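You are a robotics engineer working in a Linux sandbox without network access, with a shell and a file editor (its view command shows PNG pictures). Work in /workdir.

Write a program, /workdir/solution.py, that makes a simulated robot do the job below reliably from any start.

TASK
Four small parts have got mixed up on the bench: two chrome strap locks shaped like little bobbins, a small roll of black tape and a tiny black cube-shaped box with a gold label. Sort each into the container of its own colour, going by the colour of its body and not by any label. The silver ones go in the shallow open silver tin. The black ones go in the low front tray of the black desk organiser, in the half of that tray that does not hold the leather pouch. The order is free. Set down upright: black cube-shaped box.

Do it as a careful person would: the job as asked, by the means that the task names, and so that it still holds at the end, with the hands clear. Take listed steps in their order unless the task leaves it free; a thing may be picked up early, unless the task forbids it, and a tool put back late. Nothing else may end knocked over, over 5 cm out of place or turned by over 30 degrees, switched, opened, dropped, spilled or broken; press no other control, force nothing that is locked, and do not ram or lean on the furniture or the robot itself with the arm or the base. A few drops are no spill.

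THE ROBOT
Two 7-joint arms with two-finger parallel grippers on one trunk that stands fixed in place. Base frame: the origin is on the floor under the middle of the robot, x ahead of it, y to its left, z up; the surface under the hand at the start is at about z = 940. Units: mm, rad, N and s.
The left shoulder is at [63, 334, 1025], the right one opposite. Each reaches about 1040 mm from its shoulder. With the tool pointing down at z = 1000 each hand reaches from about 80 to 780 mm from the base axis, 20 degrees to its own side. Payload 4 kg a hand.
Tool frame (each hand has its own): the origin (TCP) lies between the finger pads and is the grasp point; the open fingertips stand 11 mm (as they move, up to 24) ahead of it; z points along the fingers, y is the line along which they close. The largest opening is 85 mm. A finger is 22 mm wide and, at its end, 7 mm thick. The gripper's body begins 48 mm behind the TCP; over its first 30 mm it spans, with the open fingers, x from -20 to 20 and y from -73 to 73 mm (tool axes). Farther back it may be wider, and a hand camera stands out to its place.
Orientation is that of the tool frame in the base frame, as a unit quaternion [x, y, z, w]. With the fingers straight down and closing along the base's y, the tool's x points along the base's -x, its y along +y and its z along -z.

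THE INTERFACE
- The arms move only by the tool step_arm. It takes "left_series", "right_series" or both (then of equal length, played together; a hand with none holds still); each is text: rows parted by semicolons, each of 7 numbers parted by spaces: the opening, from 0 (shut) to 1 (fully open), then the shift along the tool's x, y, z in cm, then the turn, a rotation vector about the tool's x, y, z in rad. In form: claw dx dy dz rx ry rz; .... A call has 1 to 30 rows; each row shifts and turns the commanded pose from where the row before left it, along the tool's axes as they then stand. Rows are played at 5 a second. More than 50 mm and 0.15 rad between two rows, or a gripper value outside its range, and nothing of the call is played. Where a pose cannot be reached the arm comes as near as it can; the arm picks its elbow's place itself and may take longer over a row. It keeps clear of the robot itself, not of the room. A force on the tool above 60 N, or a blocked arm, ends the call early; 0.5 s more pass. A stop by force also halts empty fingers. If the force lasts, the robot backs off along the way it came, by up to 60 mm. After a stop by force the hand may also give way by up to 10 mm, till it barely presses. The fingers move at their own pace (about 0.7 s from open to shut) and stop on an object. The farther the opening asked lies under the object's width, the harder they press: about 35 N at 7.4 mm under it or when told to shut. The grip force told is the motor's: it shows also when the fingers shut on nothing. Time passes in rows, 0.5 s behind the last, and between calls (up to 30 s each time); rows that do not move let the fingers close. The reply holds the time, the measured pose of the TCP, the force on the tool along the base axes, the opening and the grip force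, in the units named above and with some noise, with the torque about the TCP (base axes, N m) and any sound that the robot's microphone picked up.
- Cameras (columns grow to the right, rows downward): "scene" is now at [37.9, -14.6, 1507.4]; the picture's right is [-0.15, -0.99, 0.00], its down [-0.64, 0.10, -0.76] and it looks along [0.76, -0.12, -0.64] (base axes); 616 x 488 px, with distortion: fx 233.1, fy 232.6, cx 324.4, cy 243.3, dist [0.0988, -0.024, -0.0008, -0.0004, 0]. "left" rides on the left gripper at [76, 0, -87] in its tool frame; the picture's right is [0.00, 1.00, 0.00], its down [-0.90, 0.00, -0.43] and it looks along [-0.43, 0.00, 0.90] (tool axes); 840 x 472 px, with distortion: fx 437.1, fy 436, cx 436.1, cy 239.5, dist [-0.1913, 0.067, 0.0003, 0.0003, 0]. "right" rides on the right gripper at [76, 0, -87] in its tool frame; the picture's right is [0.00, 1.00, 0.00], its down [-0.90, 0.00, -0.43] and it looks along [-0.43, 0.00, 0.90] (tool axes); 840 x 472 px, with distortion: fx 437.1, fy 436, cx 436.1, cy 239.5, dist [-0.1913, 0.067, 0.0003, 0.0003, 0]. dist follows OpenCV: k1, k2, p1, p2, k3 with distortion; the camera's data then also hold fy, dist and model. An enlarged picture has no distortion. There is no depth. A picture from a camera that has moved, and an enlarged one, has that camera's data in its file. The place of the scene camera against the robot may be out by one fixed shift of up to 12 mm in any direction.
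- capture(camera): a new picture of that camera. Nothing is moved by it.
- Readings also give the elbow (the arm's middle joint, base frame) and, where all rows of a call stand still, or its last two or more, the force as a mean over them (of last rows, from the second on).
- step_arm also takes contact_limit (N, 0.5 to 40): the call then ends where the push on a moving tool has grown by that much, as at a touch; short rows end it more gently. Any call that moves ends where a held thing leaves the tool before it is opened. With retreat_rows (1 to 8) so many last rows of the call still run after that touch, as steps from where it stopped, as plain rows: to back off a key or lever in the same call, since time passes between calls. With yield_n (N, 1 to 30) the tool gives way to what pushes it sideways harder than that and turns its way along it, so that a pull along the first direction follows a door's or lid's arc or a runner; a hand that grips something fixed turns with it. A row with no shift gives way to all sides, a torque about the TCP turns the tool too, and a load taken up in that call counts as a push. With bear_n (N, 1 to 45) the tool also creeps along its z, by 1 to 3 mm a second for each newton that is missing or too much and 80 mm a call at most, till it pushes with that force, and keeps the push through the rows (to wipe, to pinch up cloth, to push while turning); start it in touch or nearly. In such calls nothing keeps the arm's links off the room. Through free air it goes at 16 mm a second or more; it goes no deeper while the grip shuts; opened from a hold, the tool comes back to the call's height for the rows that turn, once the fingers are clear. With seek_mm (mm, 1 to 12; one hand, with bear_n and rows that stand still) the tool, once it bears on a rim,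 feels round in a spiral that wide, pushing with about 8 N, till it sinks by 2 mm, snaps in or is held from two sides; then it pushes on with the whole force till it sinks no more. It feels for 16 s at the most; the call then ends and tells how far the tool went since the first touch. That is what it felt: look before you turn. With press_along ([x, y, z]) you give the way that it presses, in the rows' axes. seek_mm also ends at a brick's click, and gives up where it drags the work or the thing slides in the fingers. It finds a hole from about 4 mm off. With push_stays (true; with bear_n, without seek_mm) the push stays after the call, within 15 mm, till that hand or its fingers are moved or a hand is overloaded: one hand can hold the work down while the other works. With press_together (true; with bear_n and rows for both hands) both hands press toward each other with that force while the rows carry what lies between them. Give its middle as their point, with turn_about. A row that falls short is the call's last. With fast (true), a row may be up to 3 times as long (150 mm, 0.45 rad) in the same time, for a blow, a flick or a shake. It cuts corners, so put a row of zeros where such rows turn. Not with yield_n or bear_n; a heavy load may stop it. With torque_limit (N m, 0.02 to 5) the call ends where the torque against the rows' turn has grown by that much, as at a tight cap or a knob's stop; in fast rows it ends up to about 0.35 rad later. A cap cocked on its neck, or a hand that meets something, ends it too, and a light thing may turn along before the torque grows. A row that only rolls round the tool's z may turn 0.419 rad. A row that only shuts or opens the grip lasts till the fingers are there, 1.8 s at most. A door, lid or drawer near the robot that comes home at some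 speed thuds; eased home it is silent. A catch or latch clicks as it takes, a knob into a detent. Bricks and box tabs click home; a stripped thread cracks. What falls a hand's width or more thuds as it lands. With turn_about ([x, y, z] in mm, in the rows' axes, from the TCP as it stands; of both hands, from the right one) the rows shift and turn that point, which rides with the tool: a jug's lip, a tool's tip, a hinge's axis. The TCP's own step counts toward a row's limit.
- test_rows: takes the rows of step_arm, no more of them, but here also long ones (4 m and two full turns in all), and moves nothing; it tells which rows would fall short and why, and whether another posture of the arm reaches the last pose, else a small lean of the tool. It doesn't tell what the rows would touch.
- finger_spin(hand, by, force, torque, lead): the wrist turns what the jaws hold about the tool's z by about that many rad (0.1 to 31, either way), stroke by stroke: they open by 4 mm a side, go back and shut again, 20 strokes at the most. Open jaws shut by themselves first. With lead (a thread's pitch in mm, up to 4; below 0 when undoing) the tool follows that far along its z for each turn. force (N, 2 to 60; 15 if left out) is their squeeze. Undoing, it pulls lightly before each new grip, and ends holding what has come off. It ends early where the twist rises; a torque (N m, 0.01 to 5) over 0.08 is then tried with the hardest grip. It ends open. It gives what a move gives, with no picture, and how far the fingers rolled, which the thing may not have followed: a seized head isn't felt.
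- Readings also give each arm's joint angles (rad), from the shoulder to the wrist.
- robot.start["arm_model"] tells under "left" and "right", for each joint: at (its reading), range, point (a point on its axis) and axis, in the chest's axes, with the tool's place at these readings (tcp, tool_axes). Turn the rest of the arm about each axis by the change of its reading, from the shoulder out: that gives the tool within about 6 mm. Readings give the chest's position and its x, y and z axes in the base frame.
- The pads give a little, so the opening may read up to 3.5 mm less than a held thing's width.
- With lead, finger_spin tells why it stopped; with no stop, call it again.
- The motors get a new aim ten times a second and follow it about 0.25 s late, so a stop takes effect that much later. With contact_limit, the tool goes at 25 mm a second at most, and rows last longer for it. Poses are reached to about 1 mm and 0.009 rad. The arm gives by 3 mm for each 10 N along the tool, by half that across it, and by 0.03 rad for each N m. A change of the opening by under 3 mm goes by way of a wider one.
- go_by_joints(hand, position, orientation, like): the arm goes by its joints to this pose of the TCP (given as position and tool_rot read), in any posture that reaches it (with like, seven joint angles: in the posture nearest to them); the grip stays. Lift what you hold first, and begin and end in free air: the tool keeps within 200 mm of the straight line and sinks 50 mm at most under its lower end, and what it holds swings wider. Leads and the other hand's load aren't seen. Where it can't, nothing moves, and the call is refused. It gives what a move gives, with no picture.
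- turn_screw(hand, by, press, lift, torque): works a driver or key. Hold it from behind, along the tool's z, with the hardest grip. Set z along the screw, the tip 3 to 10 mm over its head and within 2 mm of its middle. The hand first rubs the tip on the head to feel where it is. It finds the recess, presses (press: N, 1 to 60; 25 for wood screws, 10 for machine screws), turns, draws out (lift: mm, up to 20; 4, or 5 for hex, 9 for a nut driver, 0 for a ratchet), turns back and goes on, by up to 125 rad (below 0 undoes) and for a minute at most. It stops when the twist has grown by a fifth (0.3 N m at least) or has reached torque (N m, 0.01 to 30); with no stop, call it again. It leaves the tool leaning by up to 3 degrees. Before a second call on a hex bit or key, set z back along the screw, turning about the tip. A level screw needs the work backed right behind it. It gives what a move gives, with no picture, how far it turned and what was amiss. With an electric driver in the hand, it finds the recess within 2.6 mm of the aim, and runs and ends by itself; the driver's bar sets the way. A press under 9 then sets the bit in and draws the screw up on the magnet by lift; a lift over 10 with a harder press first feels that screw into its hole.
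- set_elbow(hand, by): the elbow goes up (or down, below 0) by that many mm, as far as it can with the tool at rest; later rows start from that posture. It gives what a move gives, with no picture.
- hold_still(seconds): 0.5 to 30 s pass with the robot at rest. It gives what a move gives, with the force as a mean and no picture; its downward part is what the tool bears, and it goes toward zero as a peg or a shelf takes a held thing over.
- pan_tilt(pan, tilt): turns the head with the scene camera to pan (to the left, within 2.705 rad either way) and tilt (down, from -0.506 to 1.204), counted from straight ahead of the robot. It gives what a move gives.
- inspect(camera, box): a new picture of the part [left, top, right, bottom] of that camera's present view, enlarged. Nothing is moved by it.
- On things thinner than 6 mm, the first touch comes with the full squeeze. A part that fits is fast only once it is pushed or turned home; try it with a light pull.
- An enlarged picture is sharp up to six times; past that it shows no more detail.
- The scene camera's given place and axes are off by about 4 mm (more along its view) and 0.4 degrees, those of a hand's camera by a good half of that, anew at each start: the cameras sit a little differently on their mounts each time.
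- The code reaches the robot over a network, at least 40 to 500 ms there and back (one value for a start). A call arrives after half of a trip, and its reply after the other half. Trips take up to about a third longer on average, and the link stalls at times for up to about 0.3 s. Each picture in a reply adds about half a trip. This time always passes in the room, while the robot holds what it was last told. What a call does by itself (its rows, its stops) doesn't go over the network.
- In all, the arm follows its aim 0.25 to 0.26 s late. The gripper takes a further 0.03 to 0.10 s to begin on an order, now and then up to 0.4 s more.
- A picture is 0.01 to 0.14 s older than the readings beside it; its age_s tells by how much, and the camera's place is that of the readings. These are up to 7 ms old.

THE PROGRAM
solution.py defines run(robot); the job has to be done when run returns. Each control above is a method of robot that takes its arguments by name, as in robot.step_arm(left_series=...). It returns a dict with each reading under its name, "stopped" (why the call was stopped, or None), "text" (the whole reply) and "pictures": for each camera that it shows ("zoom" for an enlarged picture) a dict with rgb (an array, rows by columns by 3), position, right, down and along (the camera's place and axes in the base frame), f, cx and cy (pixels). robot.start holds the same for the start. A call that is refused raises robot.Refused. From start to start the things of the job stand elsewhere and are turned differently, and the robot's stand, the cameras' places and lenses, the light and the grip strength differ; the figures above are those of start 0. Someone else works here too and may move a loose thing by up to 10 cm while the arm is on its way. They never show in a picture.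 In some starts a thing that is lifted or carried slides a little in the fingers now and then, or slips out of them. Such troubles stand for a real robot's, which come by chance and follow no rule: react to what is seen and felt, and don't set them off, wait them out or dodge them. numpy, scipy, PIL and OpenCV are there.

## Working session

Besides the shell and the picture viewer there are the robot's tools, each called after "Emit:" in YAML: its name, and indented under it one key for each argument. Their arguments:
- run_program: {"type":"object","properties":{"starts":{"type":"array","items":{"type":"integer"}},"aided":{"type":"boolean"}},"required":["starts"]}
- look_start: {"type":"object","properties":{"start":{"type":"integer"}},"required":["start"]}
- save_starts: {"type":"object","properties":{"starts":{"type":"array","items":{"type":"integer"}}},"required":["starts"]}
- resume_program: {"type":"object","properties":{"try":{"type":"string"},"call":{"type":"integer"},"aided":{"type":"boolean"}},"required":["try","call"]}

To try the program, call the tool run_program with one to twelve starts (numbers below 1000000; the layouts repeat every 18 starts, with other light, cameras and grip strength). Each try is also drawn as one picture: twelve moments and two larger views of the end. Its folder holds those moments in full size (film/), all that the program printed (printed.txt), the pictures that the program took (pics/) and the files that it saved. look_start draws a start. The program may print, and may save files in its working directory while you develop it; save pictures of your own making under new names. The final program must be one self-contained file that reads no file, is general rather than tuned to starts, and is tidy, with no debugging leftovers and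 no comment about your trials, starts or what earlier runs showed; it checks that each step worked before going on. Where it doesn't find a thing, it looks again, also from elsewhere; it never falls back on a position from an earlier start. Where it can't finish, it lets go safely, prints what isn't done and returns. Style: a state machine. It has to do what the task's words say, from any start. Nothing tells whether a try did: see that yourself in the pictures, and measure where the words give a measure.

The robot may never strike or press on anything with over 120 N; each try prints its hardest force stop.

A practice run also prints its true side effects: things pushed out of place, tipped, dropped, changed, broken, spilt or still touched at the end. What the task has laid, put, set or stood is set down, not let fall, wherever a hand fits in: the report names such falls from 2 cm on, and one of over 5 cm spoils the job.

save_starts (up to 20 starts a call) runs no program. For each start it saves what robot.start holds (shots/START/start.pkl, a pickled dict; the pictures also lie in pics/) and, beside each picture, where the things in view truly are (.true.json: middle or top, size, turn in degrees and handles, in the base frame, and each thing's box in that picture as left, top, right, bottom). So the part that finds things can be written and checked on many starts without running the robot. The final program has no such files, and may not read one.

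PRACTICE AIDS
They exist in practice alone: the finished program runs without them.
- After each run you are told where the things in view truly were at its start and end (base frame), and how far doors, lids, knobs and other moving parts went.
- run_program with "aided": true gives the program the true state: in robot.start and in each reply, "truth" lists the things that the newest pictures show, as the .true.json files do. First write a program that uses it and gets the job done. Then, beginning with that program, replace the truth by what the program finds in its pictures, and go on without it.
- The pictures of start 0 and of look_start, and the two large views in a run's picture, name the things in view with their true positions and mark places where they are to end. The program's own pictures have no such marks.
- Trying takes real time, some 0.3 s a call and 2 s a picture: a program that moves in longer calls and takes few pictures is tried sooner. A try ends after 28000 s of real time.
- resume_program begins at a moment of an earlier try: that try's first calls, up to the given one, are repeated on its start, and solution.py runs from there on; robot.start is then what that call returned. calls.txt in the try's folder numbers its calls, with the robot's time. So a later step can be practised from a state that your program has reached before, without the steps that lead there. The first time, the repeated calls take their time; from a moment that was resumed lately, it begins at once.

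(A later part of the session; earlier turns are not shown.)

Emit:
run_program:
  starts: [1,2,3,4,5,6,7,8]

```text
start 1: the program ran to its end; ended at 155 s after 78 calls; force stops 0; side effects: none; picture: runs/010_start1/film.png
truly, at the start (base frame, mm): chrome strap lock middle [261.0, -125.0, 952.0], turned -92.0 degrees; pick tin middle [521.0, -92.0, 950.0], turned 169.0 degrees; chrome strap lock middle [190.0, -331.0, 952.0], turned 22.0 degrees; roll of black tape middle [332.0, -137.0, 949.0], turned 100.0 degrees; organiser front tray top [716.0, 210.0, 944.0], turned 0.0 degrees; black shim box middle [420.0, -270.0, 959.0], turned 0.0 degrees; tremolo arm middle [456.0, 122.0, 1040.0], turned to 0.1 degrees (shut 0.0, open -100.0); guitar tone knob middle [469.0, 68.0, 1004.0], turned to 300.0 degrees (shut 0.0, open 300.0); guitar volume knob middle [435.0, 114.0, 1009.0], turned to 0.0 degrees (shut 0.0, open 300.0); first string fine tuner middle [381.0, 81.0, 1011.0], turned to -0.0 degrees (shut -900.0, open 900.0); pickup switch middle [463.0, 142.0, 1014.0], turned to 30.0 degrees (shut -30.0, open 30.0); second string fine tuner middle [370.0, 82.0, 1010.0], turned to -0.0 degrees (shut -900.0, open 900.0); third string fine tuner middle [360.0, 84.0, 1010.0], turned to -0.0 degrees (shut -900.0, open 900.0); fourth string fine tuner middle [349.0, 85.0, 1010.0], turned to -0.0 degrees (shut -900.0, open 900.0); fifth string fine tuner middle [339.0, 86.0, 1010.0], turned to -0.0 degrees (shut -900.0, open 900.0); floating bridge middle [351.0, 107.0, 1002.0], turned to 0.0 degrees (shut 0.0, open 11.0)
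truly, at the end (base frame, mm): chrome strap lock middle [502.0, -91.0, 956.0], turned -91.0 degrees; pick tin middle [521.0, -92.0, 950.0], turned 169.0 degrees; chrome strap lock middle [536.0, -96.0, 956.0], turned 22.0 degrees; roll of black tape middle [715.0, 234.0, 957.0], turned 99.0 degrees; organiser front tray top [716.0, 210.0, 944.0], turned 0.0 degrees; black shim box middle [713.0, 183.0, 967.0], turned 0.0 degrees; high e string middle [403.0, 441.0, 1055.0], slid to -0.0 (shut 0.0, open 3.0); high b string middle [394.0, 442.0, 1055.0], slid to -0.0 (shut 0.0, open 3.0); third string middle [386.0, 443.0, 1055.0], slid to -0.0 (shut 0.0, open 3.0); fourth string middle [377.0, 443.0, 1055.0], slid to -0.0 (shut 0.0, open 3.0); fifth string middle [368.0, 444.0, 1055.0], slid to -0.0 (shut 0.0, open 3.0); low e string middle [360.0, 444.0, 1055.0], slid to -0.0 (shut 0.0, open 3.0); low b string middle [351.0, 445.0, 1055.0], slid to -0.0 (shut 0.0, open 3.0); electric guitar middle [377.0, 496.0, 1024.0], turned -4.0 degrees; tremolo arm middle [456.0, 122.0, 1040.0], turned to 0.1 degrees (shut 0.0, open -100.0); pickup switch middle [463.0, 142.0, 1014.0], turned to 30.0 degrees (shut -30.0, open 30.0)
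truly, parts that move: tremolo arm turns from 0 (shut) to -100 (open) degrees: 0.1 at the start, 0.1 to 0.1 on the way, 0.1 at the end; guitar tone knob turns from 0 (shut) to 300 (open) degrees: 300 at the start, 300 to 300 on the way, 300 at the end; guitar volume knob turns from 0 (shut) to 300 (open) degrees: 0 at the start, 0 to 0 on the way, 0 at the end; first string fine tuner turns from -900 (shut) to 900 (open) degrees: -0 at the start, -0 to -0 on the way, -0 at the end; pickup switch turns from -30 (shut) to 30 (open) degrees: 30 at the start, 30 to 30 on the way, 30 at the end; second string fine tuner turns from -900 (shut) to 900 (open) degrees: -0 at the start, -0 to -0 on the way, -0 at the end; third string fine tuner turns from -900 (shut) to 900 (open) degrees: -0 at the start, -0 to -0 on the way, -0 at the end; fourth string fine tuner turns from -900 (shut) to 900 (open) degrees: -0 at the start, -0 to -0 on the way, -0 at the end
All four parts are in their containers.

start 2: the program ran to its end; ended at 149 s after 78 calls; force stops 0; side effects: none; picture: runs/010_start2/film.png
truly, at the start (base frame, mm): chrome strap lock middle [344.0, -217.0, 952.0], turned 41.0 degrees; pick tin middle [711.0, -129.0, 950.0], turned -175.0 degrees; chrome strap lock middle [336.0, -294.0, 952.0], turned -134.0 degrees; roll of black tape middle [274.0, -268.0, 949.0], turned 111.0 degrees; organiser front tray top [766.0, 210.0, 944.0], turned 0.0 degrees; black shim box middle [470.0, -270.0, 959.0], turned 0.0 degrees; tremolo arm middle [506.0, 122.0, 1040.0], turned to 0.1 degrees (shut 0.0, open -100.0); first string fine tuner middle [431.0, 81.0, 1011.0], turned to -0.0 degrees (shut -900.0, open 900.0); second string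 fine tuner middle [420.0, 82.0, 1010.0], turned to -0.0 degrees (shut -900.0, open 900.0); third string fine tuner middle [410.0, 84.0, 1010.0], turned to -0.0 degrees (shut -900.0, open 900.0); fourth string fine tuner middle [399.0, 85.0, 1010.0], turned to -0.0 degrees (shut -900.0, open 900.0); guitar tone knob middle [519.0, 68.0, 1004.0], turned to 300.0 degrees (shut 0.0, open 300.0); fifth string fine tuner middle [389.0, 86.0, 1010.0], turned to -0.0 degrees (shut -900.0, open 900.0); guitar volume knob middle [485.0, 114.0, 1009.0], turned to 0.0 degrees (shut 0.0, open 300.0); sixth string fine tuner middle [378.0, 87.0, 1010.0], turned to -0.0 degrees (shut -900.0, open 900.0); seventh string fine tuner middle [368.0, 88.0, 1011.0], turned to -0.0 degrees (shut -900.0, open 900.0)
truly, at the end (base frame, mm): chrome strap lock middle [693.0, -130.0, 956.0], turned 43.0 degrees; pick tin middle [711.0, -129.0, 950.0], turned -175.0 degrees; chrome strap lock middle [727.0, -128.0, 956.0], turned -75.0 degrees; roll of black tape middle [765.0, 238.0, 957.0], turned 117.0 degrees; organiser front tray top [766.0, 210.0, 944.0], turned 0.0 degrees; black shim box middle [765.0, 187.0, 967.0], turned -1.0 degrees; high e string middle [453.0, 441.0, 1055.0], slid to -0.0 (shut 0.0, open 3.0); high b string middle [444.0, 442.0, 1055.0], slid to -0.0 (shut 0.0, open 3.0); third string middle [436.0, 443.0, 1055.0], slid to -0.0 (shut 0.0, open 3.0); fourth string middle [427.0, 443.0, 1055.0], slid to -0.0 (shut 0.0, open 3.0); fifth string middle [418.0, 444.0, 1055.0], slid to -0.0 (shut 0.0, open 3.0); low e string middle [410.0, 444.0, 1055.0], slid to -0.0 (shut 0.0, open 3.0); low b string middle [401.0, 445.0, 1055.0], slid to -0.0 (shut 0.0, open 3.0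); electric guitar middle [427.0, 496.0, 1024.0], turned -4.0 degrees; tremolo arm middle [506.0, 122.0, 1040.0], turned to 0.1 degrees (shut 0.0, open -100.0); pickup switch middle [513.0, 142.0, 1014.0], turned to 30.0 degrees (shut -30.0, open 30.0)
truly, parts that move: tremolo arm turns from 0 (shut) to -100 (open) degrees: 0.1 at the start, 0.1 to 0.1 on the way, 0.1 at the end; first string fine tuner turns from -900 (shut) to 900 (open) degrees: -0 at the start, -0 to -0 on the way, -0 at the end; second string fine tuner turns from -900 (shut) to 900 (open) degrees: -0 at the start, -0 to -0 on the way, -0 at the end; third string fine tuner turns from -900 (shut) to 900 (open) degrees: -0 at the start, -0 to -0 on the way, -0 at the end; fourth string fine tuner turns from -900 (shut) to 900 (open) degrees: -0 at the start, -0 to -0 on the way, -0 at the end; guitar tone knob turns from 0 (shut) to 300 (open) degrees: 300 at the start, 300 to 300 on the way, 300 at the end; fifth string fine tuner turns from -900 (shut) to 900 (open) degrees: -0 at the start, -0 to -0 on the way, -0 at the end; guitar volume knob turns from 0 (shut) to 300 (open) degrees: 0 at the start, 0 to 0 on the way, 0 at the end
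All four parts are in their containers.

start 3: the program ran to its end; ended at 252 s after 122 calls; force stops 0; side effects: shim box tipped; shim box lid was pushed out of place; shim box lid came off; picture: runs/010_start3/film.png
truly, at the start (base frame, mm): chrome strap lock middle [540.0, -88.0, 952.0], turned 22.0 degrees; pick tin middle [643.0, -93.0, 950.0], turned -10.0 degrees; chrome strap lock middle [299.0, -390.0, 952.0], turned 159.0 degrees; roll of black tape middle [377.0, -339.0, 949.0], turned -17.0 degrees; organiser front tray top [766.0, 210.0, 944.0], turned 0.0 degrees; black shim box middle [470.0, -270.0, 959.0], turned 0.0 degrees; tremolo arm middle [506.0, 122.0, 1040.0], turned to 0.1 degrees (shut 0.0, open -100.0); first string fine tuner middle [431.0, 81.0, 1011.0], turned to -0.0 degrees (shut -900.0, open 900.0); second string fine tuner middle [420.0, 82.0, 1010.0], turned to -0.0 degrees (shut -900.0, open 900.0); third string fine tuner middle [410.0, 84.0, 1010.0], turned to -0.0 degrees (shut -900.0, open 900.0); fourth string fine tuner middle [399.0, 85.0, 1010.0], turned to -0.0 degrees (shut -900.0, open 900.0); guitar tone knob middle [519.0, 68.0, 1004.0], turned to 300.0 degrees (shut 0.0, open 300.0); fifth string fine tuner middle [389.0, 86.0, 1010.0], turned to -0.0 degrees (shut -900.0, open 900.0); guitar volume knob middle [485.0, 114.0, 1009.0], turned to 0.0 degrees (shut 0.0, open 300.0); sixth string fine tuner middle [378.0, 87.0, 1010.0], turned to -0.0 degrees (shut -900.0, open 900.0); seventh string fine tuner middle [368.0, 88.0, 1011.0], turned to -0.0 degrees (shut -900.0, open 900.0)
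truly, at the end (base frame, mm): chrome strap lock middle [659.0, -98.0, 956.0], turned 53.0 degrees; pick tin middle [643.0, -93.0, 950.0], turned -10.0 degrees; chrome strap lock middle [624.0, -94.0, 956.0], turned 175.0 degrees; roll of black tape middle [768.0, 244.0, 957.0], turned 26.0 degrees; organiser front tray top [766.0, 210.0, 944.0], turned 0.0 degrees; black shim box middle [423.0, -167.0, 956.0], turned 177.0 degrees; high e string middle [453.0, 441.0, 1055.0], slid to -0.0 (shut 0.0, open 3.0); high b string middle [444.0, 442.0, 1055.0], slid to -0.0 (shut 0.0, open 3.0); third string middle [436.0, 443.0, 1055.0], slid to -0.0 (shut 0.0, open 3.0); fourth string middle [427.0, 443.0, 1055.0], slid to -0.0 (shut 0.0, open 3.0); fifth string middle [418.0, 444.0, 1055.0], slid to -0.0 (shut 0.0, open 3.0); low e string middle [410.0, 444.0, 1055.0], slid to -0.0 (shut 0.0, open 3.0); low b string middle [401.0, 445.0, 1055.0], slid to -0.0 (shut 0.0, open 3.0); electric guitar middle [427.0, 496.0, 1024.0], turned -4.0 degrees; tremolo arm middle [506.0, 122.0, 1040.0], turned to 0.1 degrees (shut 0.0, open -100.0); rubber work mat middle [444.0, 341.0, 941.0], turned 0.0 degrees
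truly, parts that move: tremolo arm turns from 0 (shut) to -100 (open) degrees: 0.1 at the start, 0.1 to 0.1 on the way, 0.1 at the end; first string fine tuner turns from -900 (shut) to 900 (open) degrees: -0 at the start, -0 to -0 on the way, -0 at the end; second string fine tuner turns from -900 (shut) to 900 (open) degrees: -0 at the start, -0 to -0 on the way, -0 at the end; third string fine tuner turns from -900 (shut) to 900 (open) degrees: -0 at the start, -0 to -0 on the way, -0 at the end; fourth string fine tuner turns from -900 (shut) to 900 (open) degrees: -0 at the start, -0 to -0 on the way, -0 at the end; guitar tone knob turns from 0 (shut) to 300 (open) degrees: 300 at the start, 300 to 300 on the way, 300 at the end; fifth string fine tuner turns from -900 (shut) to 900 (open) degrees: -0 at the start, -0 to -0 on the way, -0 at the end; guitar volume knob turns from 0 (shut) to 300 (open) degrees: 0 at the start, 0 to 0 on the way, 0 at the end
The box does not show in the organiser.
Not done: the box was not seen in the organiser.

start 4: the program ran to its end; ended at 178 s after 90 calls; force stops 0; side effects: none; picture: runs/010_start4/film.png
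truly, at the start (base frame, mm): chrome strap lock middle [327.0, -174.0, 952.0], turned -146.0 degrees; pick tin middle [644.0, -96.0, 950.0], turned -28.0 degrees; chrome strap lock middle [353.0, -263.0, 952.0], turned -78.0 degrees; roll of black tape middle [255.0, -118.0, 949.0], turned 37.0 degrees; organiser front tray top [716.0, 210.0, 944.0], turned 0.0 degrees; black shim box middle [420.0, -270.0, 959.0], turned 0.0 degrees; black shim box lid middle [420.0, -270.0, 981.0], turned 0.0 degrees; red lead plug middle [480.0, -358.0, 947.0], turned 0.0 degrees; first string fine tuner middle [381.0, 81.0, 1011.0], turned to -0.0 degrees (shut -900.0, open 900.0); second string fine tuner middle [370.0, 82.0, 1010.0], turned to -0.0 degrees (shut -900.0, open 900.0); tremolo arm middle [456.0, 122.0, 1040.0], turned to 0.1 degrees (shut 0.0, open -100.0); third string fine tuner middle [360.0, 84.0, 1010.0], turned to -0.0 degrees (shut -900.0, open 900.0); fourth string fine tuner middle [349.0, 85.0, 1010.0], turned to -0.0 degrees (shut -900.0, open 900.0); fifth string fine tuner middle [339.0, 86.0, 1010.0], turned to -0.0 degrees (shut -900.0, open 900.0); sixth string fine tuner middle [328.0, 87.0, 1010.0], turned to -0.0 degrees (shut -900.0, open 900.0); seventh string fine tuner middle [318.0, 88.0, 1011.0], turned to -0.0 degrees (shut -900.0, open 900.0)
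truly, at the end (base frame, mm): chrome strap lock middle [659.0, -106.0, 956.0], turned -151.0 degrees; pick tin middle [644.0, -96.0, 950.0], turned -28.0 degrees; chrome strap lock middle [629.0, -92.0, 956.0], turned -77.0 degrees; roll of black tape middle [718.0, 239.0, 957.0], turned 8.0 degrees; organiser front tray top [716.0, 210.0, 944.0], turned 0.0 degrees; black shim box middle [715.0, 188.0, 967.0], turned -1.0 degrees; high e string middle [403.0, 441.0, 1055.0], slid to -0.0 (shut 0.0, open 3.0); high b string middle [394.0, 442.0, 1055.0], slid to -0.0 (shut 0.0, open 3.0); third string middle [386.0, 443.0, 1055.0], slid to -0.0 (shut 0.0, open 3.0); fourth string middle [377.0, 443.0, 1055.0], slid to -0.0 (shut 0.0, open 3.0); fifth string middle [368.0, 444.0, 1055.0], slid to -0.0 (shut 0.0, open 3.0); low e string middle [360.0, 444.0, 1055.0], slid to -0.0 (shut 0.0, open 3.0); low b string middle [351.0, 445.0, 1055.0], slid to -0.0 (shut 0.0, open 3.0); electric guitar middle [377.0, 496.0, 1024.0], turned -4.0 degrees; tremolo arm middle [456.0, 122.0, 1040.0], turned to 0.1 degrees (shut 0.0, open -100.0); yellow polishing cloth middle [574.0, 380.0, 952.0], its own corners [[538.0, 528.0, 946.0], [539.0, 231.0, 945.0], [595.0, 256.0, 961.0], [623.0, 534.0, 946.0]], 80% lying open
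truly, parts that move: first string fine tuner turns from -900 (shut) to 900 (open) degrees: -0 at the start, -0 to -0 on the way, -0 at the end; second string fine tuner turns from -900 (shut) to 900 (open) degrees: -0 at the start, -0 to -0 on the way, -0 at the end; tremolo arm turns from 0 (shut) to -100 (open) degrees: 0.1 at the start, 0.1 to 0.1 on the way, 0.1 at the end; third string fine tuner turns from -900 (shut) to 900 (open) degrees: -0 at the start, -0 to -0 on the way, -0 at the end; fourth string fine tuner turns from -900 (shut) to 900 (open) degrees: -0 at the start, -0 to -0 on the way, -0 at the end; fifth string fine tuner turns from -900 (shut) to 900 (open) degrees: -0 at the start, -0 to -0 on the way, -0 at the end; sixth string fine tuner turns from -900 (shut) to 900 (open) degrees: -0 at the start, -0 to -0 on the way, -0 at the end; seventh string fine tuner turns from -900 (shut) to 900 (open) degrees: -0 at the start, -0 to -0 on the way, -0 at the end
The strap lock is not where it was seen.
All four parts are in their containers.

start 5: the program ran to its end; ended at 152 s after 78 calls; force stops 0; side effects: none; picture: runs/010_start5/film.png
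truly, at the start (base frame, mm): chrome strap lock middle [495.0, -188.0, 952.0], turned -95.0 degrees; pick tin middle [655.0, -64.0, 950.0], turned -1.0 degrees; chrome strap lock middle [337.0, -290.0, 952.0], turned 140.0 degrees; roll of black tape middle [232.0, -307.0, 949.0], turned 30.0 degrees; organiser front tray top [716.0, 260.0, 944.0], turned 0.0 degrees; black shim box middle [420.0, -220.0, 959.0], turned 0.0 degrees; first string fine tuner middle [381.0, 131.0, 1011.0], turned to -0.0 degrees (shut -900.0, open 900.0); second string fine tuner middle [370.0, 132.0, 1010.0], turned to -0.0 degrees (shut -900.0, open 900.0); third string fine tuner middle [360.0, 134.0, 1010.0], turned to -0.0 degrees (shut -900.0, open 900.0); fourth string fine tuner middle [349.0, 135.0, 1010.0], turned to -0.0 degrees (shut -900.0, open 900.0); fifth string fine tuner middle [339.0, 136.0, 1010.0], turned to -0.0 degrees (shut -900.0, open 900.0); sixth string fine tuner middle [328.0, 137.0, 1010.0], turned to -0.0 degrees (shut -900.0, open 900.0); seventh string fine tuner middle [318.0, 138.0, 1011.0], turned to -0.0 degrees (shut -900.0, open 900.0); tremolo arm middle [456.0, 172.0, 1040.0], turned to 0.1 degrees (shut 0.0, open -100.0); floating bridge middle [351.0, 157.0, 1002.0], turned to 0.0 degrees (shut 0.0, open 11.0); guitar volume knob middle [435.0, 164.0, 1009.0], turned to 0.0 degrees (shut 0.0, open 300.0)
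truly, at the end (base frame, mm): chrome strap lock middle [634.0, -63.0, 956.0], turned -80.0 degrees; pick tin middle [655.0, -64.0, 950.0], turned -1.0 degrees; chrome strap lock middle [672.0, -65.0, 956.0], turned 139.0 degrees; roll of black tape middle [715.0, 287.0, 957.0], turned 60.0 degrees; organiser front tray top [716.0, 260.0, 944.0], turned 0.0 degrees; black shim box middle [715.0, 237.0, 967.0], turned -1.0 degrees; tremolo arm middle [456.0, 172.0, 1040.0], turned to 0.1 degrees (shut 0.0, open -100.0); high e string middle [403.0, 491.0, 1055.0], slid to -0.0 (shut 0.0, open 3.0); high b string middle [394.0, 492.0, 1055.0], slid to -0.0 (shut 0.0, open 3.0); pickup switch middle [463.0, 192.0, 1014.0], turned to 30.0 degrees (shut -30.0, open 30.0); third string middle [386.0, 493.0, 1055.0], slid to -0.0 (shut 0.0, open 3.0); fourth string middle [377.0, 493.0, 1055.0], slid to -0.0 (shut 0.0, open 3.0); electric guitar middle [377.0, 546.0, 1024.0], turned -4.0 degrees; fifth string middle [368.0, 494.0, 1055.0], slid to -0.0 (shut 0.0, open 3.0); low e string middle [360.0, 494.0, 1055.0], slid to -0.0 (shut 0.0, open 3.0); low b string middle [351.0, 495.0, 1055.0], slid to -0.0 (shut 0.0, open 3.0)
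truly, parts that move: first string fine tuner turns from -900 (shut) to 900 (open) degrees: -0 at the start, -0 to -0 on the way, -0 at the end; second string fine tuner turns from -900 (shut) to 900 (open) degrees: -0 at the start, -0 to -0 on the way, -0 at the end; third string fine tuner turns from -900 (shut) to 900 (open) degrees: -0 at the start, -0 to -0 on the way, -0 at the end; fourth string fine tuner turns from -900 (shut) to 900 (open) degrees: -0 at the start, -0 to -0 on the way, -0 at the end; fifth string fine tuner turns from -900 (shut) to 900 (open) degrees: -0 at the start, -0 to -0 on the way, -0 at the end; sixth string fine tuner turns from -900 (shut) to 900 (open) degrees: -0 at the start, -0 to -0 on the way, -0 at the end; seventh string fine tuner turns from -900 (shut) to 900 (open) degrees: -0 at the start, -0 to -0 on the way, -0 at the end; tremolo arm turns from 0 (shut) to -100 (open) degrees: 0.1 at the start, 0.1 to 0.1 on the way, 0.1 at the end
All four parts are in their containers.

start 6: the program ran to its end; ended at 142 s after 78 calls; force stops 0; side effects: none; picture: runs/010_start6/film.png
truly, at the start (base frame, mm): chrome strap lock middle [381.0, -58.0, 952.0], turned 82.0 degrees; pick tin middle [723.0, -59.0, 950.0], turned 34.0 degrees; chrome strap lock middle [463.0, -182.0, 952.0], turned 125.0 degrees; roll of black tape middle [338.0, -144.0, 949.0], turned 162.0 degrees; black shim box middle [520.0, -220.0, 959.0], turned 0.0 degrees; seventh string fine tuner middle [418.0, 138.0, 1011.0], turned to -0.0 degrees (shut -900.0, open 900.0); sixth string fine tuner middle [428.0, 137.0, 1010.0], turned to -0.0 degrees (shut -900.0, open 900.0); fifth string fine tuner middle [439.0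, 136.0, 1010.0], turned to -0.0 degrees (shut -900.0, open 900.0); fourth string fine tuner middle [449.0, 135.0, 1010.0], turned to -0.0 degrees (shut -900.0, open 900.0); third string fine tuner middle [460.0, 134.0, 1010.0], turned to -0.0 degrees (shut -900.0, open 900.0); second string fine tuner middle [470.0, 132.0, 1010.0], turned to -0.0 degrees (shut -900.0, open 900.0); floating bridge middle [451.0, 157.0, 1002.0], turned to 0.0 degrees (shut 0.0, open 11.0); first string fine tuner middle [481.0, 131.0, 1011.0], turned to -0.0 degrees (shut -900.0, open 900.0); strap button middle [443.0, 58.0, 966.0], turned to -0.0 degrees (shut 0.0, open 360.0); pale green cloth middle [342.0, 41.0, 949.0], its own corners [[354.0, 79.0, 945.0], [390.0, 48.0, 965.0], [334.0, -10.0, 943.0], [290.0, 36.0, 946.0]], 98% lying open; guitar volume knob middle [535.0, 164.0, 1009.0], turned to 0.0 degrees (shut 0.0, open 300.0)
truly, at the end (base frame, mm): chrome strap lock middle [737.0, -53.0, 956.0], turned 83.0 degrees; pick tin middle [721.0, -62.0, 950.0], turned 35.0 degrees; chrome strap lock middle [706.0, -76.0, 956.0], turned 127.0 degrees; roll of black tape middle [817.0, 288.0, 957.0], turned 102.0 degrees; organiser front tray top [816.0, 260.0, 944.0], turned 0.0 degrees; black shim box middle [812.0, 234.0, 967.0], turned -1.0 degrees; electric guitar middle [477.0, 546.0, 1024.0], turned -4.0 degrees; third string middle [486.0, 493.0, 1055.0], slid to -0.0 (shut 0.0, open 3.0); high b string middle [494.0, 492.0, 1055.0], slid to -0.0 (shut 0.0, open 3.0); fourth string middle [477.0, 493.0, 1055.0], slid to -0.0 (shut 0.0, open 3.0); high e string middle [503.0, 491.0, 1055.0], slid to -0.0 (shut 0.0, open 3.0); fifth string middle [468.0, 494.0, 1055.0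], slid to -0.0 (shut 0.0, open 3.0); low e string middle [460.0, 494.0, 1055.0], slid to -0.0 (shut 0.0, open 3.0); low b string middle [451.0, 495.0, 1055.0], slid to -0.0 (shut 0.0, open 3.0); tremolo arm middle [556.0, 172.0, 1040.0], turned to 0.1 degrees (shut 0.0, open -100.0); guitar volume knob middle [535.0, 164.0, 1009.0], turned to 0.0 degrees (shut 0.0, open 300.0)
truly, parts that move: seventh string fine tuner turns from -900 (shut) to 900 (open) degrees: -0 at the start, -0 to -0 on the way, -0 at the end; sixth string fine tuner turns from -900 (shut) to 900 (open) degrees: -0 at the start, -0 to -0 on the way, -0 at the end; fifth string fine tuner turns from -900 (shut) to 900 (open) degrees: -0 at the start, -0 to -0 on the way, -0 at the end; fourth string fine tuner turns from -900 (shut) to 900 (open) degrees: -0 at the start, -0 to -0 on the way, -0 at the end; third string fine tuner turns from -900 (shut) to 900 (open) degrees: -0 at the start, -0 to -0 on the way, -0 at the end; second string fine tuner turns from -900 (shut) to 900 (open) degrees: -0 at the start, -0 to -0 on the way, -0 at the end; floating bridge turns from 0 (shut) to 11 (open) degrees: 0 at the start, 0 to 0 on the way, 0 at the end; first string fine tuner turns from -900 (shut) to 900 (open) degrees: -0 at the start, -0 to -0 on the way, -0 at the end
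All four parts are in their containers.

start 7: the program ran to its end; ended at 197 s after 78 calls; force stops 0; side effects: none; picture: runs/010_start7/film.png
truly, at the start (base frame, mm): chrome strap lock middle [413.0, -178.0, 952.0], turned 159.0 degrees; pick tin middle [590.0, -85.0, 950.0], turned 104.0 degrees; chrome strap lock middle [314.0, -318.0, 952.0], turned -79.0 degrees; roll of black tape middle [229.0, -239.0, 949.0], turned 58.0 degrees; organiser front tray top [766.0, 210.0, 944.0], turned 0.0 degrees; black shim box middle [470.0, -270.0, 959.0], turned 0.0 degrees; tremolo arm middle [506.0, 122.0, 1040.0], turned to 0.1 degrees (shut 0.0, open -100.0); first string fine tuner middle [431.0, 81.0, 1011.0], turned to -0.0 degrees (shut -900.0, open 900.0); second string fine tuner middle [420.0, 82.0, 1010.0], turned to -0.0 degrees (shut -900.0, open 900.0); third string fine tuner middle [410.0, 84.0, 1010.0], turned to -0.0 degrees (shut -900.0, open 900.0); fourth string fine tuner middle [399.0, 85.0, 1010.0], turned to -0.0 degrees (shut -900.0, open 900.0); guitar volume knob middle [485.0, 114.0, 1009.0], turned to 0.0 degrees (shut 0.0, open 300.0); fifth string fine tuner middle [389.0, 86.0, 1010.0], turned to -0.0 degrees (shut -900.0, open 900.0); guitar tone knob middle [519.0, 68.0, 1004.0], turned to 300.0 degrees (shut 0.0, open 300.0); sixth string fine tuner middle [378.0, 87.0, 1010.0], turned to -0.0 degrees (shut -900.0, open 900.0); floating bridge middle [401.0, 107.0, 1002.0], turned to 0.0 degrees (shut 0.0, open 11.0)
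truly, at the end (base frame, mm): chrome strap lock middle [592.0, -105.0, 956.0], turned 159.0 degrees; pick tin middle [590.0, -85.0, 950.0], turned 104.0 degrees; chrome strap lock middle [586.0, -69.0, 956.0], turned -79.0 degrees; roll of black tape middle [766.0, 238.0, 957.0], turned 58.0 degrees; organiser front tray top [766.0, 210.0, 944.0], turned 0.0 degrees; black shim box middle [764.0, 188.0, 967.0], turned -1.0 degrees; high e string middle [453.0, 441.0, 1055.0], slid to -0.0 (shut 0.0, open 3.0); high b string middle [444.0, 442.0, 1055.0], slid to -0.0 (shut 0.0, open 3.0); third string middle [436.0, 443.0, 1055.0], slid to -0.0 (shut 0.0, open 3.0); fourth string middle [427.0, 443.0, 1055.0], slid to -0.0 (shut 0.0, open 3.0); fifth string middle [418.0, 444.0, 1055.0], slid to -0.0 (shut 0.0, open 3.0); low e string middle [410.0, 444.0, 1055.0], slid to -0.0 (shut 0.0, open 3.0); low b string middle [401.0, 445.0, 1055.0], slid to -0.0 (shut 0.0, open 3.0); electric guitar middle [427.0, 496.0, 1024.0], turned -4.0 degrees; tremolo arm middle [506.0, 122.0, 1040.0], turned to 0.1 degrees (shut 0.0, open -100.0); rubber work mat middle [444.0, 341.0, 941.0], turned 0.0 degrees
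truly, parts that move: tremolo arm turns from 0 (shut) to -100 (open) degrees: 0.1 at the start, 0.1 to 0.1 on the way, 0.1 at the end; first string fine tuner turns from -900 (shut) to 900 (open) degrees: -0 at the start, -0 to -0 on the way, -0 at the end; second string fine tuner turns from -900 (shut) to 900 (open) degrees: -0 at the start, -0 to -0 on the way, -0 at the end; third string fine tuner turns from -900 (shut) to 900 (open) degrees: -0 at the start, -0 to -0 on the way, -0 at the end; fourth string fine tuner turns from -900 (shut) to 900 (open) degrees: -0 at the start, -0 to -0 on the way, -0 at the end; guitar volume knob turns from 0 (shut) to 300 (open) degrees: 0 at the start, 0 to 0 on the way, 0 at the end; fifth string fine tuner turns from -900 (shut) to 900 (open) degrees: -0 at the start, -0 to -0 on the way, -0 at the end; guitar tone knob turns from 0 (shut) to 300 (open) degrees: 300 at the start, 300 to 300 on the way, 300 at the end
All four parts are in their containers.

start 8: the program ran to its end; ended at 250 s after 110 calls; force stops 0; side effects: shim box tipped; nut shim tipped; nut shim was pushed out of place; shim box lid was pushed out of place; shim box lid came off; picture: runs/010_start8/film.png
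truly, at the start (base frame, mm): chrome strap lock middle [388.0, -70.0, 952.0], turned -158.0 degrees; pick tin middle [570.0, -40.0, 950.0], turned 90.0 degrees; chrome strap lock middle [383.0, -267.0, 952.0], turned -19.0 degrees; roll of black tape middle [186.0, -184.0, 949.0], turned -85.0 degrees; organiser front tray top [716.0, 260.0, 944.0], turned 0.0 degrees; black shim box middle [420.0, -220.0, 959.0], turned 0.0 degrees; first string fine tuner middle [381.0, 131.0, 1011.0], turned to -0.0 degrees (shut -900.0, open 900.0); second string fine tuner middle [370.0, 132.0, 1010.0], turned to -0.0 degrees (shut -900.0, open 900.0); third string fine tuner middle [360.0, 134.0, 1010.0], turned to -0.0 degrees (shut -900.0, open 900.0); fourth string fine tuner middle [349.0, 135.0, 1010.0], turned to -0.0 degrees (shut -900.0, open 900.0); fifth string fine tuner middle [339.0, 136.0, 1010.0], turned to -0.0 degrees (shut -900.0, open 900.0); sixth string fine tuner middle [328.0, 137.0, 1010.0], turned to -0.0 degrees (shut -900.0, open 900.0); seventh string fine tuner middle [318.0, 138.0, 1011.0], turned to -0.0 degrees (shut -900.0, open 900.0); tremolo arm middle [456.0, 172.0, 1040.0], turned to 0.1 degrees (shut 0.0, open -100.0); floating bridge middle [351.0, 157.0, 1002.0], turned to 0.0 degrees (shut 0.0, open 11.0); guitar tone knob middle [469.0, 118.0, 1004.0], turned to 300.0 degrees (shut 0.0, open 300.0)
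truly, at the end (base frame, mm): chrome strap lock middle [570.0, -21.0, 956.0], turned -169.0 degrees; pick tin middle [570.0, -40.0, 950.0], turned 90.0 degrees; chrome strap lock middle [570.0, -58.0, 956.0], turned -17.0 degrees; roll of black tape middle [719.0, 289.0, 957.0], turned -82.0 degrees; organiser front tray top [716.0, 260.0, 944.0], turned 0.0 degrees; black shim box middle [616.0, 181.0, 959.0], turned 63.0 degrees; tremolo arm middle [456.0, 172.0, 1040.0], turned to 0.1 degrees (shut 0.0, open -100.0); high e string middle [403.0, 491.0, 1055.0], slid to -0.0 (shut 0.0, open 3.0); high b string middle [394.0, 492.0, 1055.0], slid to -0.0 (shut 0.0, open 3.0); pickup switch middle [463.0, 192.0, 1014.0], turned to 30.0 degrees (shut -30.0, open 30.0); third string middle [386.0, 493.0, 1055.0], slid to -0.0 (shut 0.0, open 3.0); fourth string middle [377.0, 493.0, 1055.0], slid to -0.0 (shut 0.0, open 3.0); electric guitar middle [377.0, 546.0, 1024.0], turned -4.0 degrees; fifth string middle [368.0, 494.0, 1055.0], slid to -0.0 (shut 0.0, open 3.0); low e string middle [360.0, 494.0, 1055.0], slid to -0.0 (shut 0.0, open 3.0); low b string middle [351.0, 495.0, 1055.0], slid to -0.0 (shut 0.0, open 3.0)
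truly, parts that move: first string fine tuner turns from -900 (shut) to 900 (open) degrees: -0 at the start, -0 to -0 on the way, -0 at the end; second string fine tuner turns from -900 (shut) to 900 (open) degrees: -0 at the start, -0 to -0 on the way, -0 at the end; third string fine tuner turns from -900 (shut) to 900 (open) degrees: -0 at the start, -0 to -0 on the way, -0 at the end; fourth string fine tuner turns from -900 (shut) to 900 (open) degrees: -0 at the start, -0 to -0 on the way, -0 at the end; fifth string fine tuner turns from -900 (shut) to 900 (open) degrees: -0 at the start, -0 to -0 on the way, -0 at the end; sixth string fine tuner turns from -900 (shut) to 900 (open) degrees: -0 at the start, -0 to -0 on the way, -0 at the end; seventh string fine tuner turns from -900 (shut) to 900 (open) degrees: -0 at the start, -0 to -0 on the way, -0 at the end; tremolo arm turns from 0 (shut) to -100 (open) degrees: 0.1 at the start, 0.1 to 0.1 on the way, 0.1 at the end
The box does not show in the organiser.
Not done: the box was not seen in the organiser.
```

```bash
cd /workdir; for s in 3 8; do echo == $s; awk '/organiser box/{f=1} f' runs/010_start$s/log.txt | sed 's/ q \[[^]]*\]//' | cut -c1-170 | head -24; done; grep -v "^    " runs/010_start4/log.txt | sed -n 6,22p | cut -c1-150
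```

```text
== 3
   left organiser box 0.74 [ 467.6 -272.   940. ] -1 grasp [ 459 -272  986] y-1 l22 release [757 185 994] y-0 l22
APPROACH
    move left t=130.6 goal [ 431 -271 1056] y-1 l22 at [ 429 -272 1056] y-1 l22 w 58.4 g 0.0 F [0.5, -0.2, 0.7] 
    look #20
    move left t=132.2 goal [ 452 -272 1014] y0 l22 at [ 452 -273 1015] y-0 l22 w 58.4 g 0.0 F [-0.2, -0.8, 0.0] 
    look #21
   left organiser box 0.84 [ 472.4 -271.2  940. ] 0 grasp [ 463 -271  986] y0 l22 release [757 185 994] y-0 l22
GRASP
    move left t=134.5 goal [ 463 -271  986] y0 l22 at [ 463 -270  987] y-0 l22 w 58.4 g 0.1 F [-0.5, -0.4, 0.1] 
    grip left t=135.7 goal (21,) at [ 463 -271  987] y-0 l22 w 31.9 g 27.4 F [0.2, 0.5, -0.3] 
    move left t=137.5 goal [ 440 -271 1044] y0 l22 at [ 441 -270 1044] y-0 l22 w 31.9 g 27.4 F [-0.2, 0.3, -0.5] 
CARRY
    move left t=142.1 goal [ 697  185 1050] y-0 l22 at [ 695  186 1049] y-0 l22 w 31.9 g 26.7 F [0.8, 0.7, 0.4] 
SET_DOWN
    move left t=147.1 goal [ 757  185 1008] y-0 l22 at [ 758  185 1008] y-0 l22 w 31.9 g 26.3 F [0.3, -1.1, -0.4] 
    move left t=150.3 goal [757 185 982] y-0 l22 at [756 186 984] y-0 l22 w 31.9 g 27.0 F [0.5, 0.2, 0.6] 
    move left t=151.9 goal [ 756  186 1050] y-0 l22 at [ 754  185 1054] y-0 l22 w 31.9 g 26.6 F [-0.1, -0.5, 0.7] 
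    move left t=154.8 goal [ 761  185 1008] y-0 l22 at [ 762  185 1008] y-0 l22 w 31.9 g 26.7 F [0.4, 0.3, 0.9] 
    move left t=157.9 goal [761 185 982] y-0 l22 at [760 185 984] y-0 l22 w 31.9 g 26.6 F [-0.2, 0.6, 0.5] 
    move left t=159.6 goal [ 760  185 1050] y-0 l22 at [ 761  183 1050] y-0 l22 w 31.9 g 26.3 F [0.5, 0.5, -0.8] 
    move left t=162.3 goal [ 753  185 1008] y-0 l22 at [ 753  185 1009] y-0 l22 w 31.9 g 26.9 F [-0.8, 0.2, -0.2] 
    move left t=165.7 goal [753 185 982] y-0 l22 at [754 186 983] y-0 l22 w 31.9 g 26.7 F [-0.5, 0.0, 0.3] 
    move left t=167.3 goal [ 754  186 1050] y-0 l22 at [ 752  184 1051] y-0 l22 w 31.9 g 25.9 F [-0.1, 0.3, -0.2] 
    move left t=170.1 goal [ 757  191 1008] y-0 l22 at [ 758  191 1010] y0 l22 w 31.9 g 26.8 F [0.1, -0.1, -0.6] 
== 8
   left organiser box 0.77 [ 420.6 -219.6  940. ] 0 grasp [ 413 -220  986] y0 l18 release [708 235 994] y0 l18
APPROACH
    move left t=138.7 goal [ 390 -220 1057] y0 l18 at [ 389 -218 1058] y0 l18 w 58.3 g 0.0 F [0.1, 0.3, -0.2] 
    look #20
    move left t=140.8 goal [ 406 -220 1015] y0 l18 at [ 407 -218 1012] y0 l18 w 58.3 g 0.2 F [-0.6, -0.5, -0.3] 
    look #21
   left organiser box 0.81 [ 423.6 -219.2  940. ] 0 grasp [ 416 -219  986] y0 l18 release [708 235 994] y0 l18
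GRASP
    move left t=143.9 goal [ 416 -219  986] y0 l18 at [ 416 -218  986] y0 l18 w 58.3 g 0.0 F [0.2, 0.5, 0.5] 
    grip left t=145.4 goal (21,) at [ 415 -219  986] y0 l18 w 32.2 g 31.1 F [0.1, 0.4, -0.3] 
    move left t=147.2 goal [ 397 -219 1044] y0 l18 at [ 397 -219 1043] y0 l18 w 32.2 g 30.7 F [0.5, 0.4, 0.0] 
CARRY
    move left t=152.3 goal [ 647  235 1050] y0 l18 at [ 646  234 1051] y-0 l18 w 32.2 g 30.0 F [0.7, 0.4, -0.8] 
SET_DOWN
    move left t=157.6 goal [ 707  235 1008] y0 l18 at [ 709  234 1008] y0 l18 w 32.2 g 29.9 F [-0.5, 0.7, -1.0] 
    move left t=161.2 goal [707 235 982] y0 l18 at [707 234 983] y0 l18 w 32.2 g 30.1 F [-0.5, -1.1, -0.2] 
    move left t=163.1 goal [ 707  234 1050] y0 l18 at [ 709  233 1051] y0 l18 w 32.2 g 29.8 F [0.6, 0.1, 0.6] 
    move left t=165.9 goal [ 711  235 1008] y0 l18 at [ 710  235 1008] y0 l18 w 32.2 g 29.5 F [-0.5, 0.2, -0.5] 
    move left t=169.9 goal [711 235 982] y0 l18 at [712 234 985] y-0 l18 w 32.2 g 29.6 F [-0.4, -0.9, -0.3] stopped in row 14 (left hand): the force on the tool changed b
    grip left t=171.1 goal (41.2,) at [712 234 985] y-0 l18 w 41.5 g 0.0 F [0.5, -0.2, -0.1] 
    move left t=173.0 goal [ 711  235 1050] y0 l18 at [ 711  233 1050] y-0 l18 w 41.5 g 0.0 F [-0.2, -0.5, 0.8] 
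VERIFY
    move left t=174.6 goal [ 692  235 1098] y0 l18 at [ 691  235 1098] y0 l18 w 84.9 g 0.0 F [-0.2, 0.3, -0.9] 
    look #22
  tin tin 0.79 [644.  -99.6 940. ] -29 | strap lock 0.60 [ 353.  -264.5  940. ] 0 False | strap lock 0.60 [ 327.7 -177.   940. ] 0 False | roll of tap
CHOOSE
   right tin strap lock 0.60 [ 353.  -264.5  940. ] 0 grasp [ 353 -264  974] y-30 l0 release [629 -91 978] y-30 l0
APPROACH
   right tin strap lock 0.62 [ 352.  -265.4  940. ] 0 grasp [ 352 -265  974] y-30 l0 release [629 -91 978] y-30 l0
GRASP
CARRY
CHECK_TIN
   right tin strap lock 0.62 [ 352.  -265.4  940. ] 0 grasp [ 352 -265  974] y-30 l0 release [630 -92 978] y-30 l0
SET_DOWN
VERIFY
  -> strap lock 0.55 [628.7 -93.4 944. ] 0 True tin tin 0.83 [643.  -98.2 940. ] -29
CHOOSE
   right tin strap lock 0.60 [ 327.7 -177.   940. ] 0 grasp [ 328 -177  974] y-30 l0 release [ 658 -106  978] y-30 l0
APPROACH
>> The strap lock is not where it was seen.
SEARCH
```

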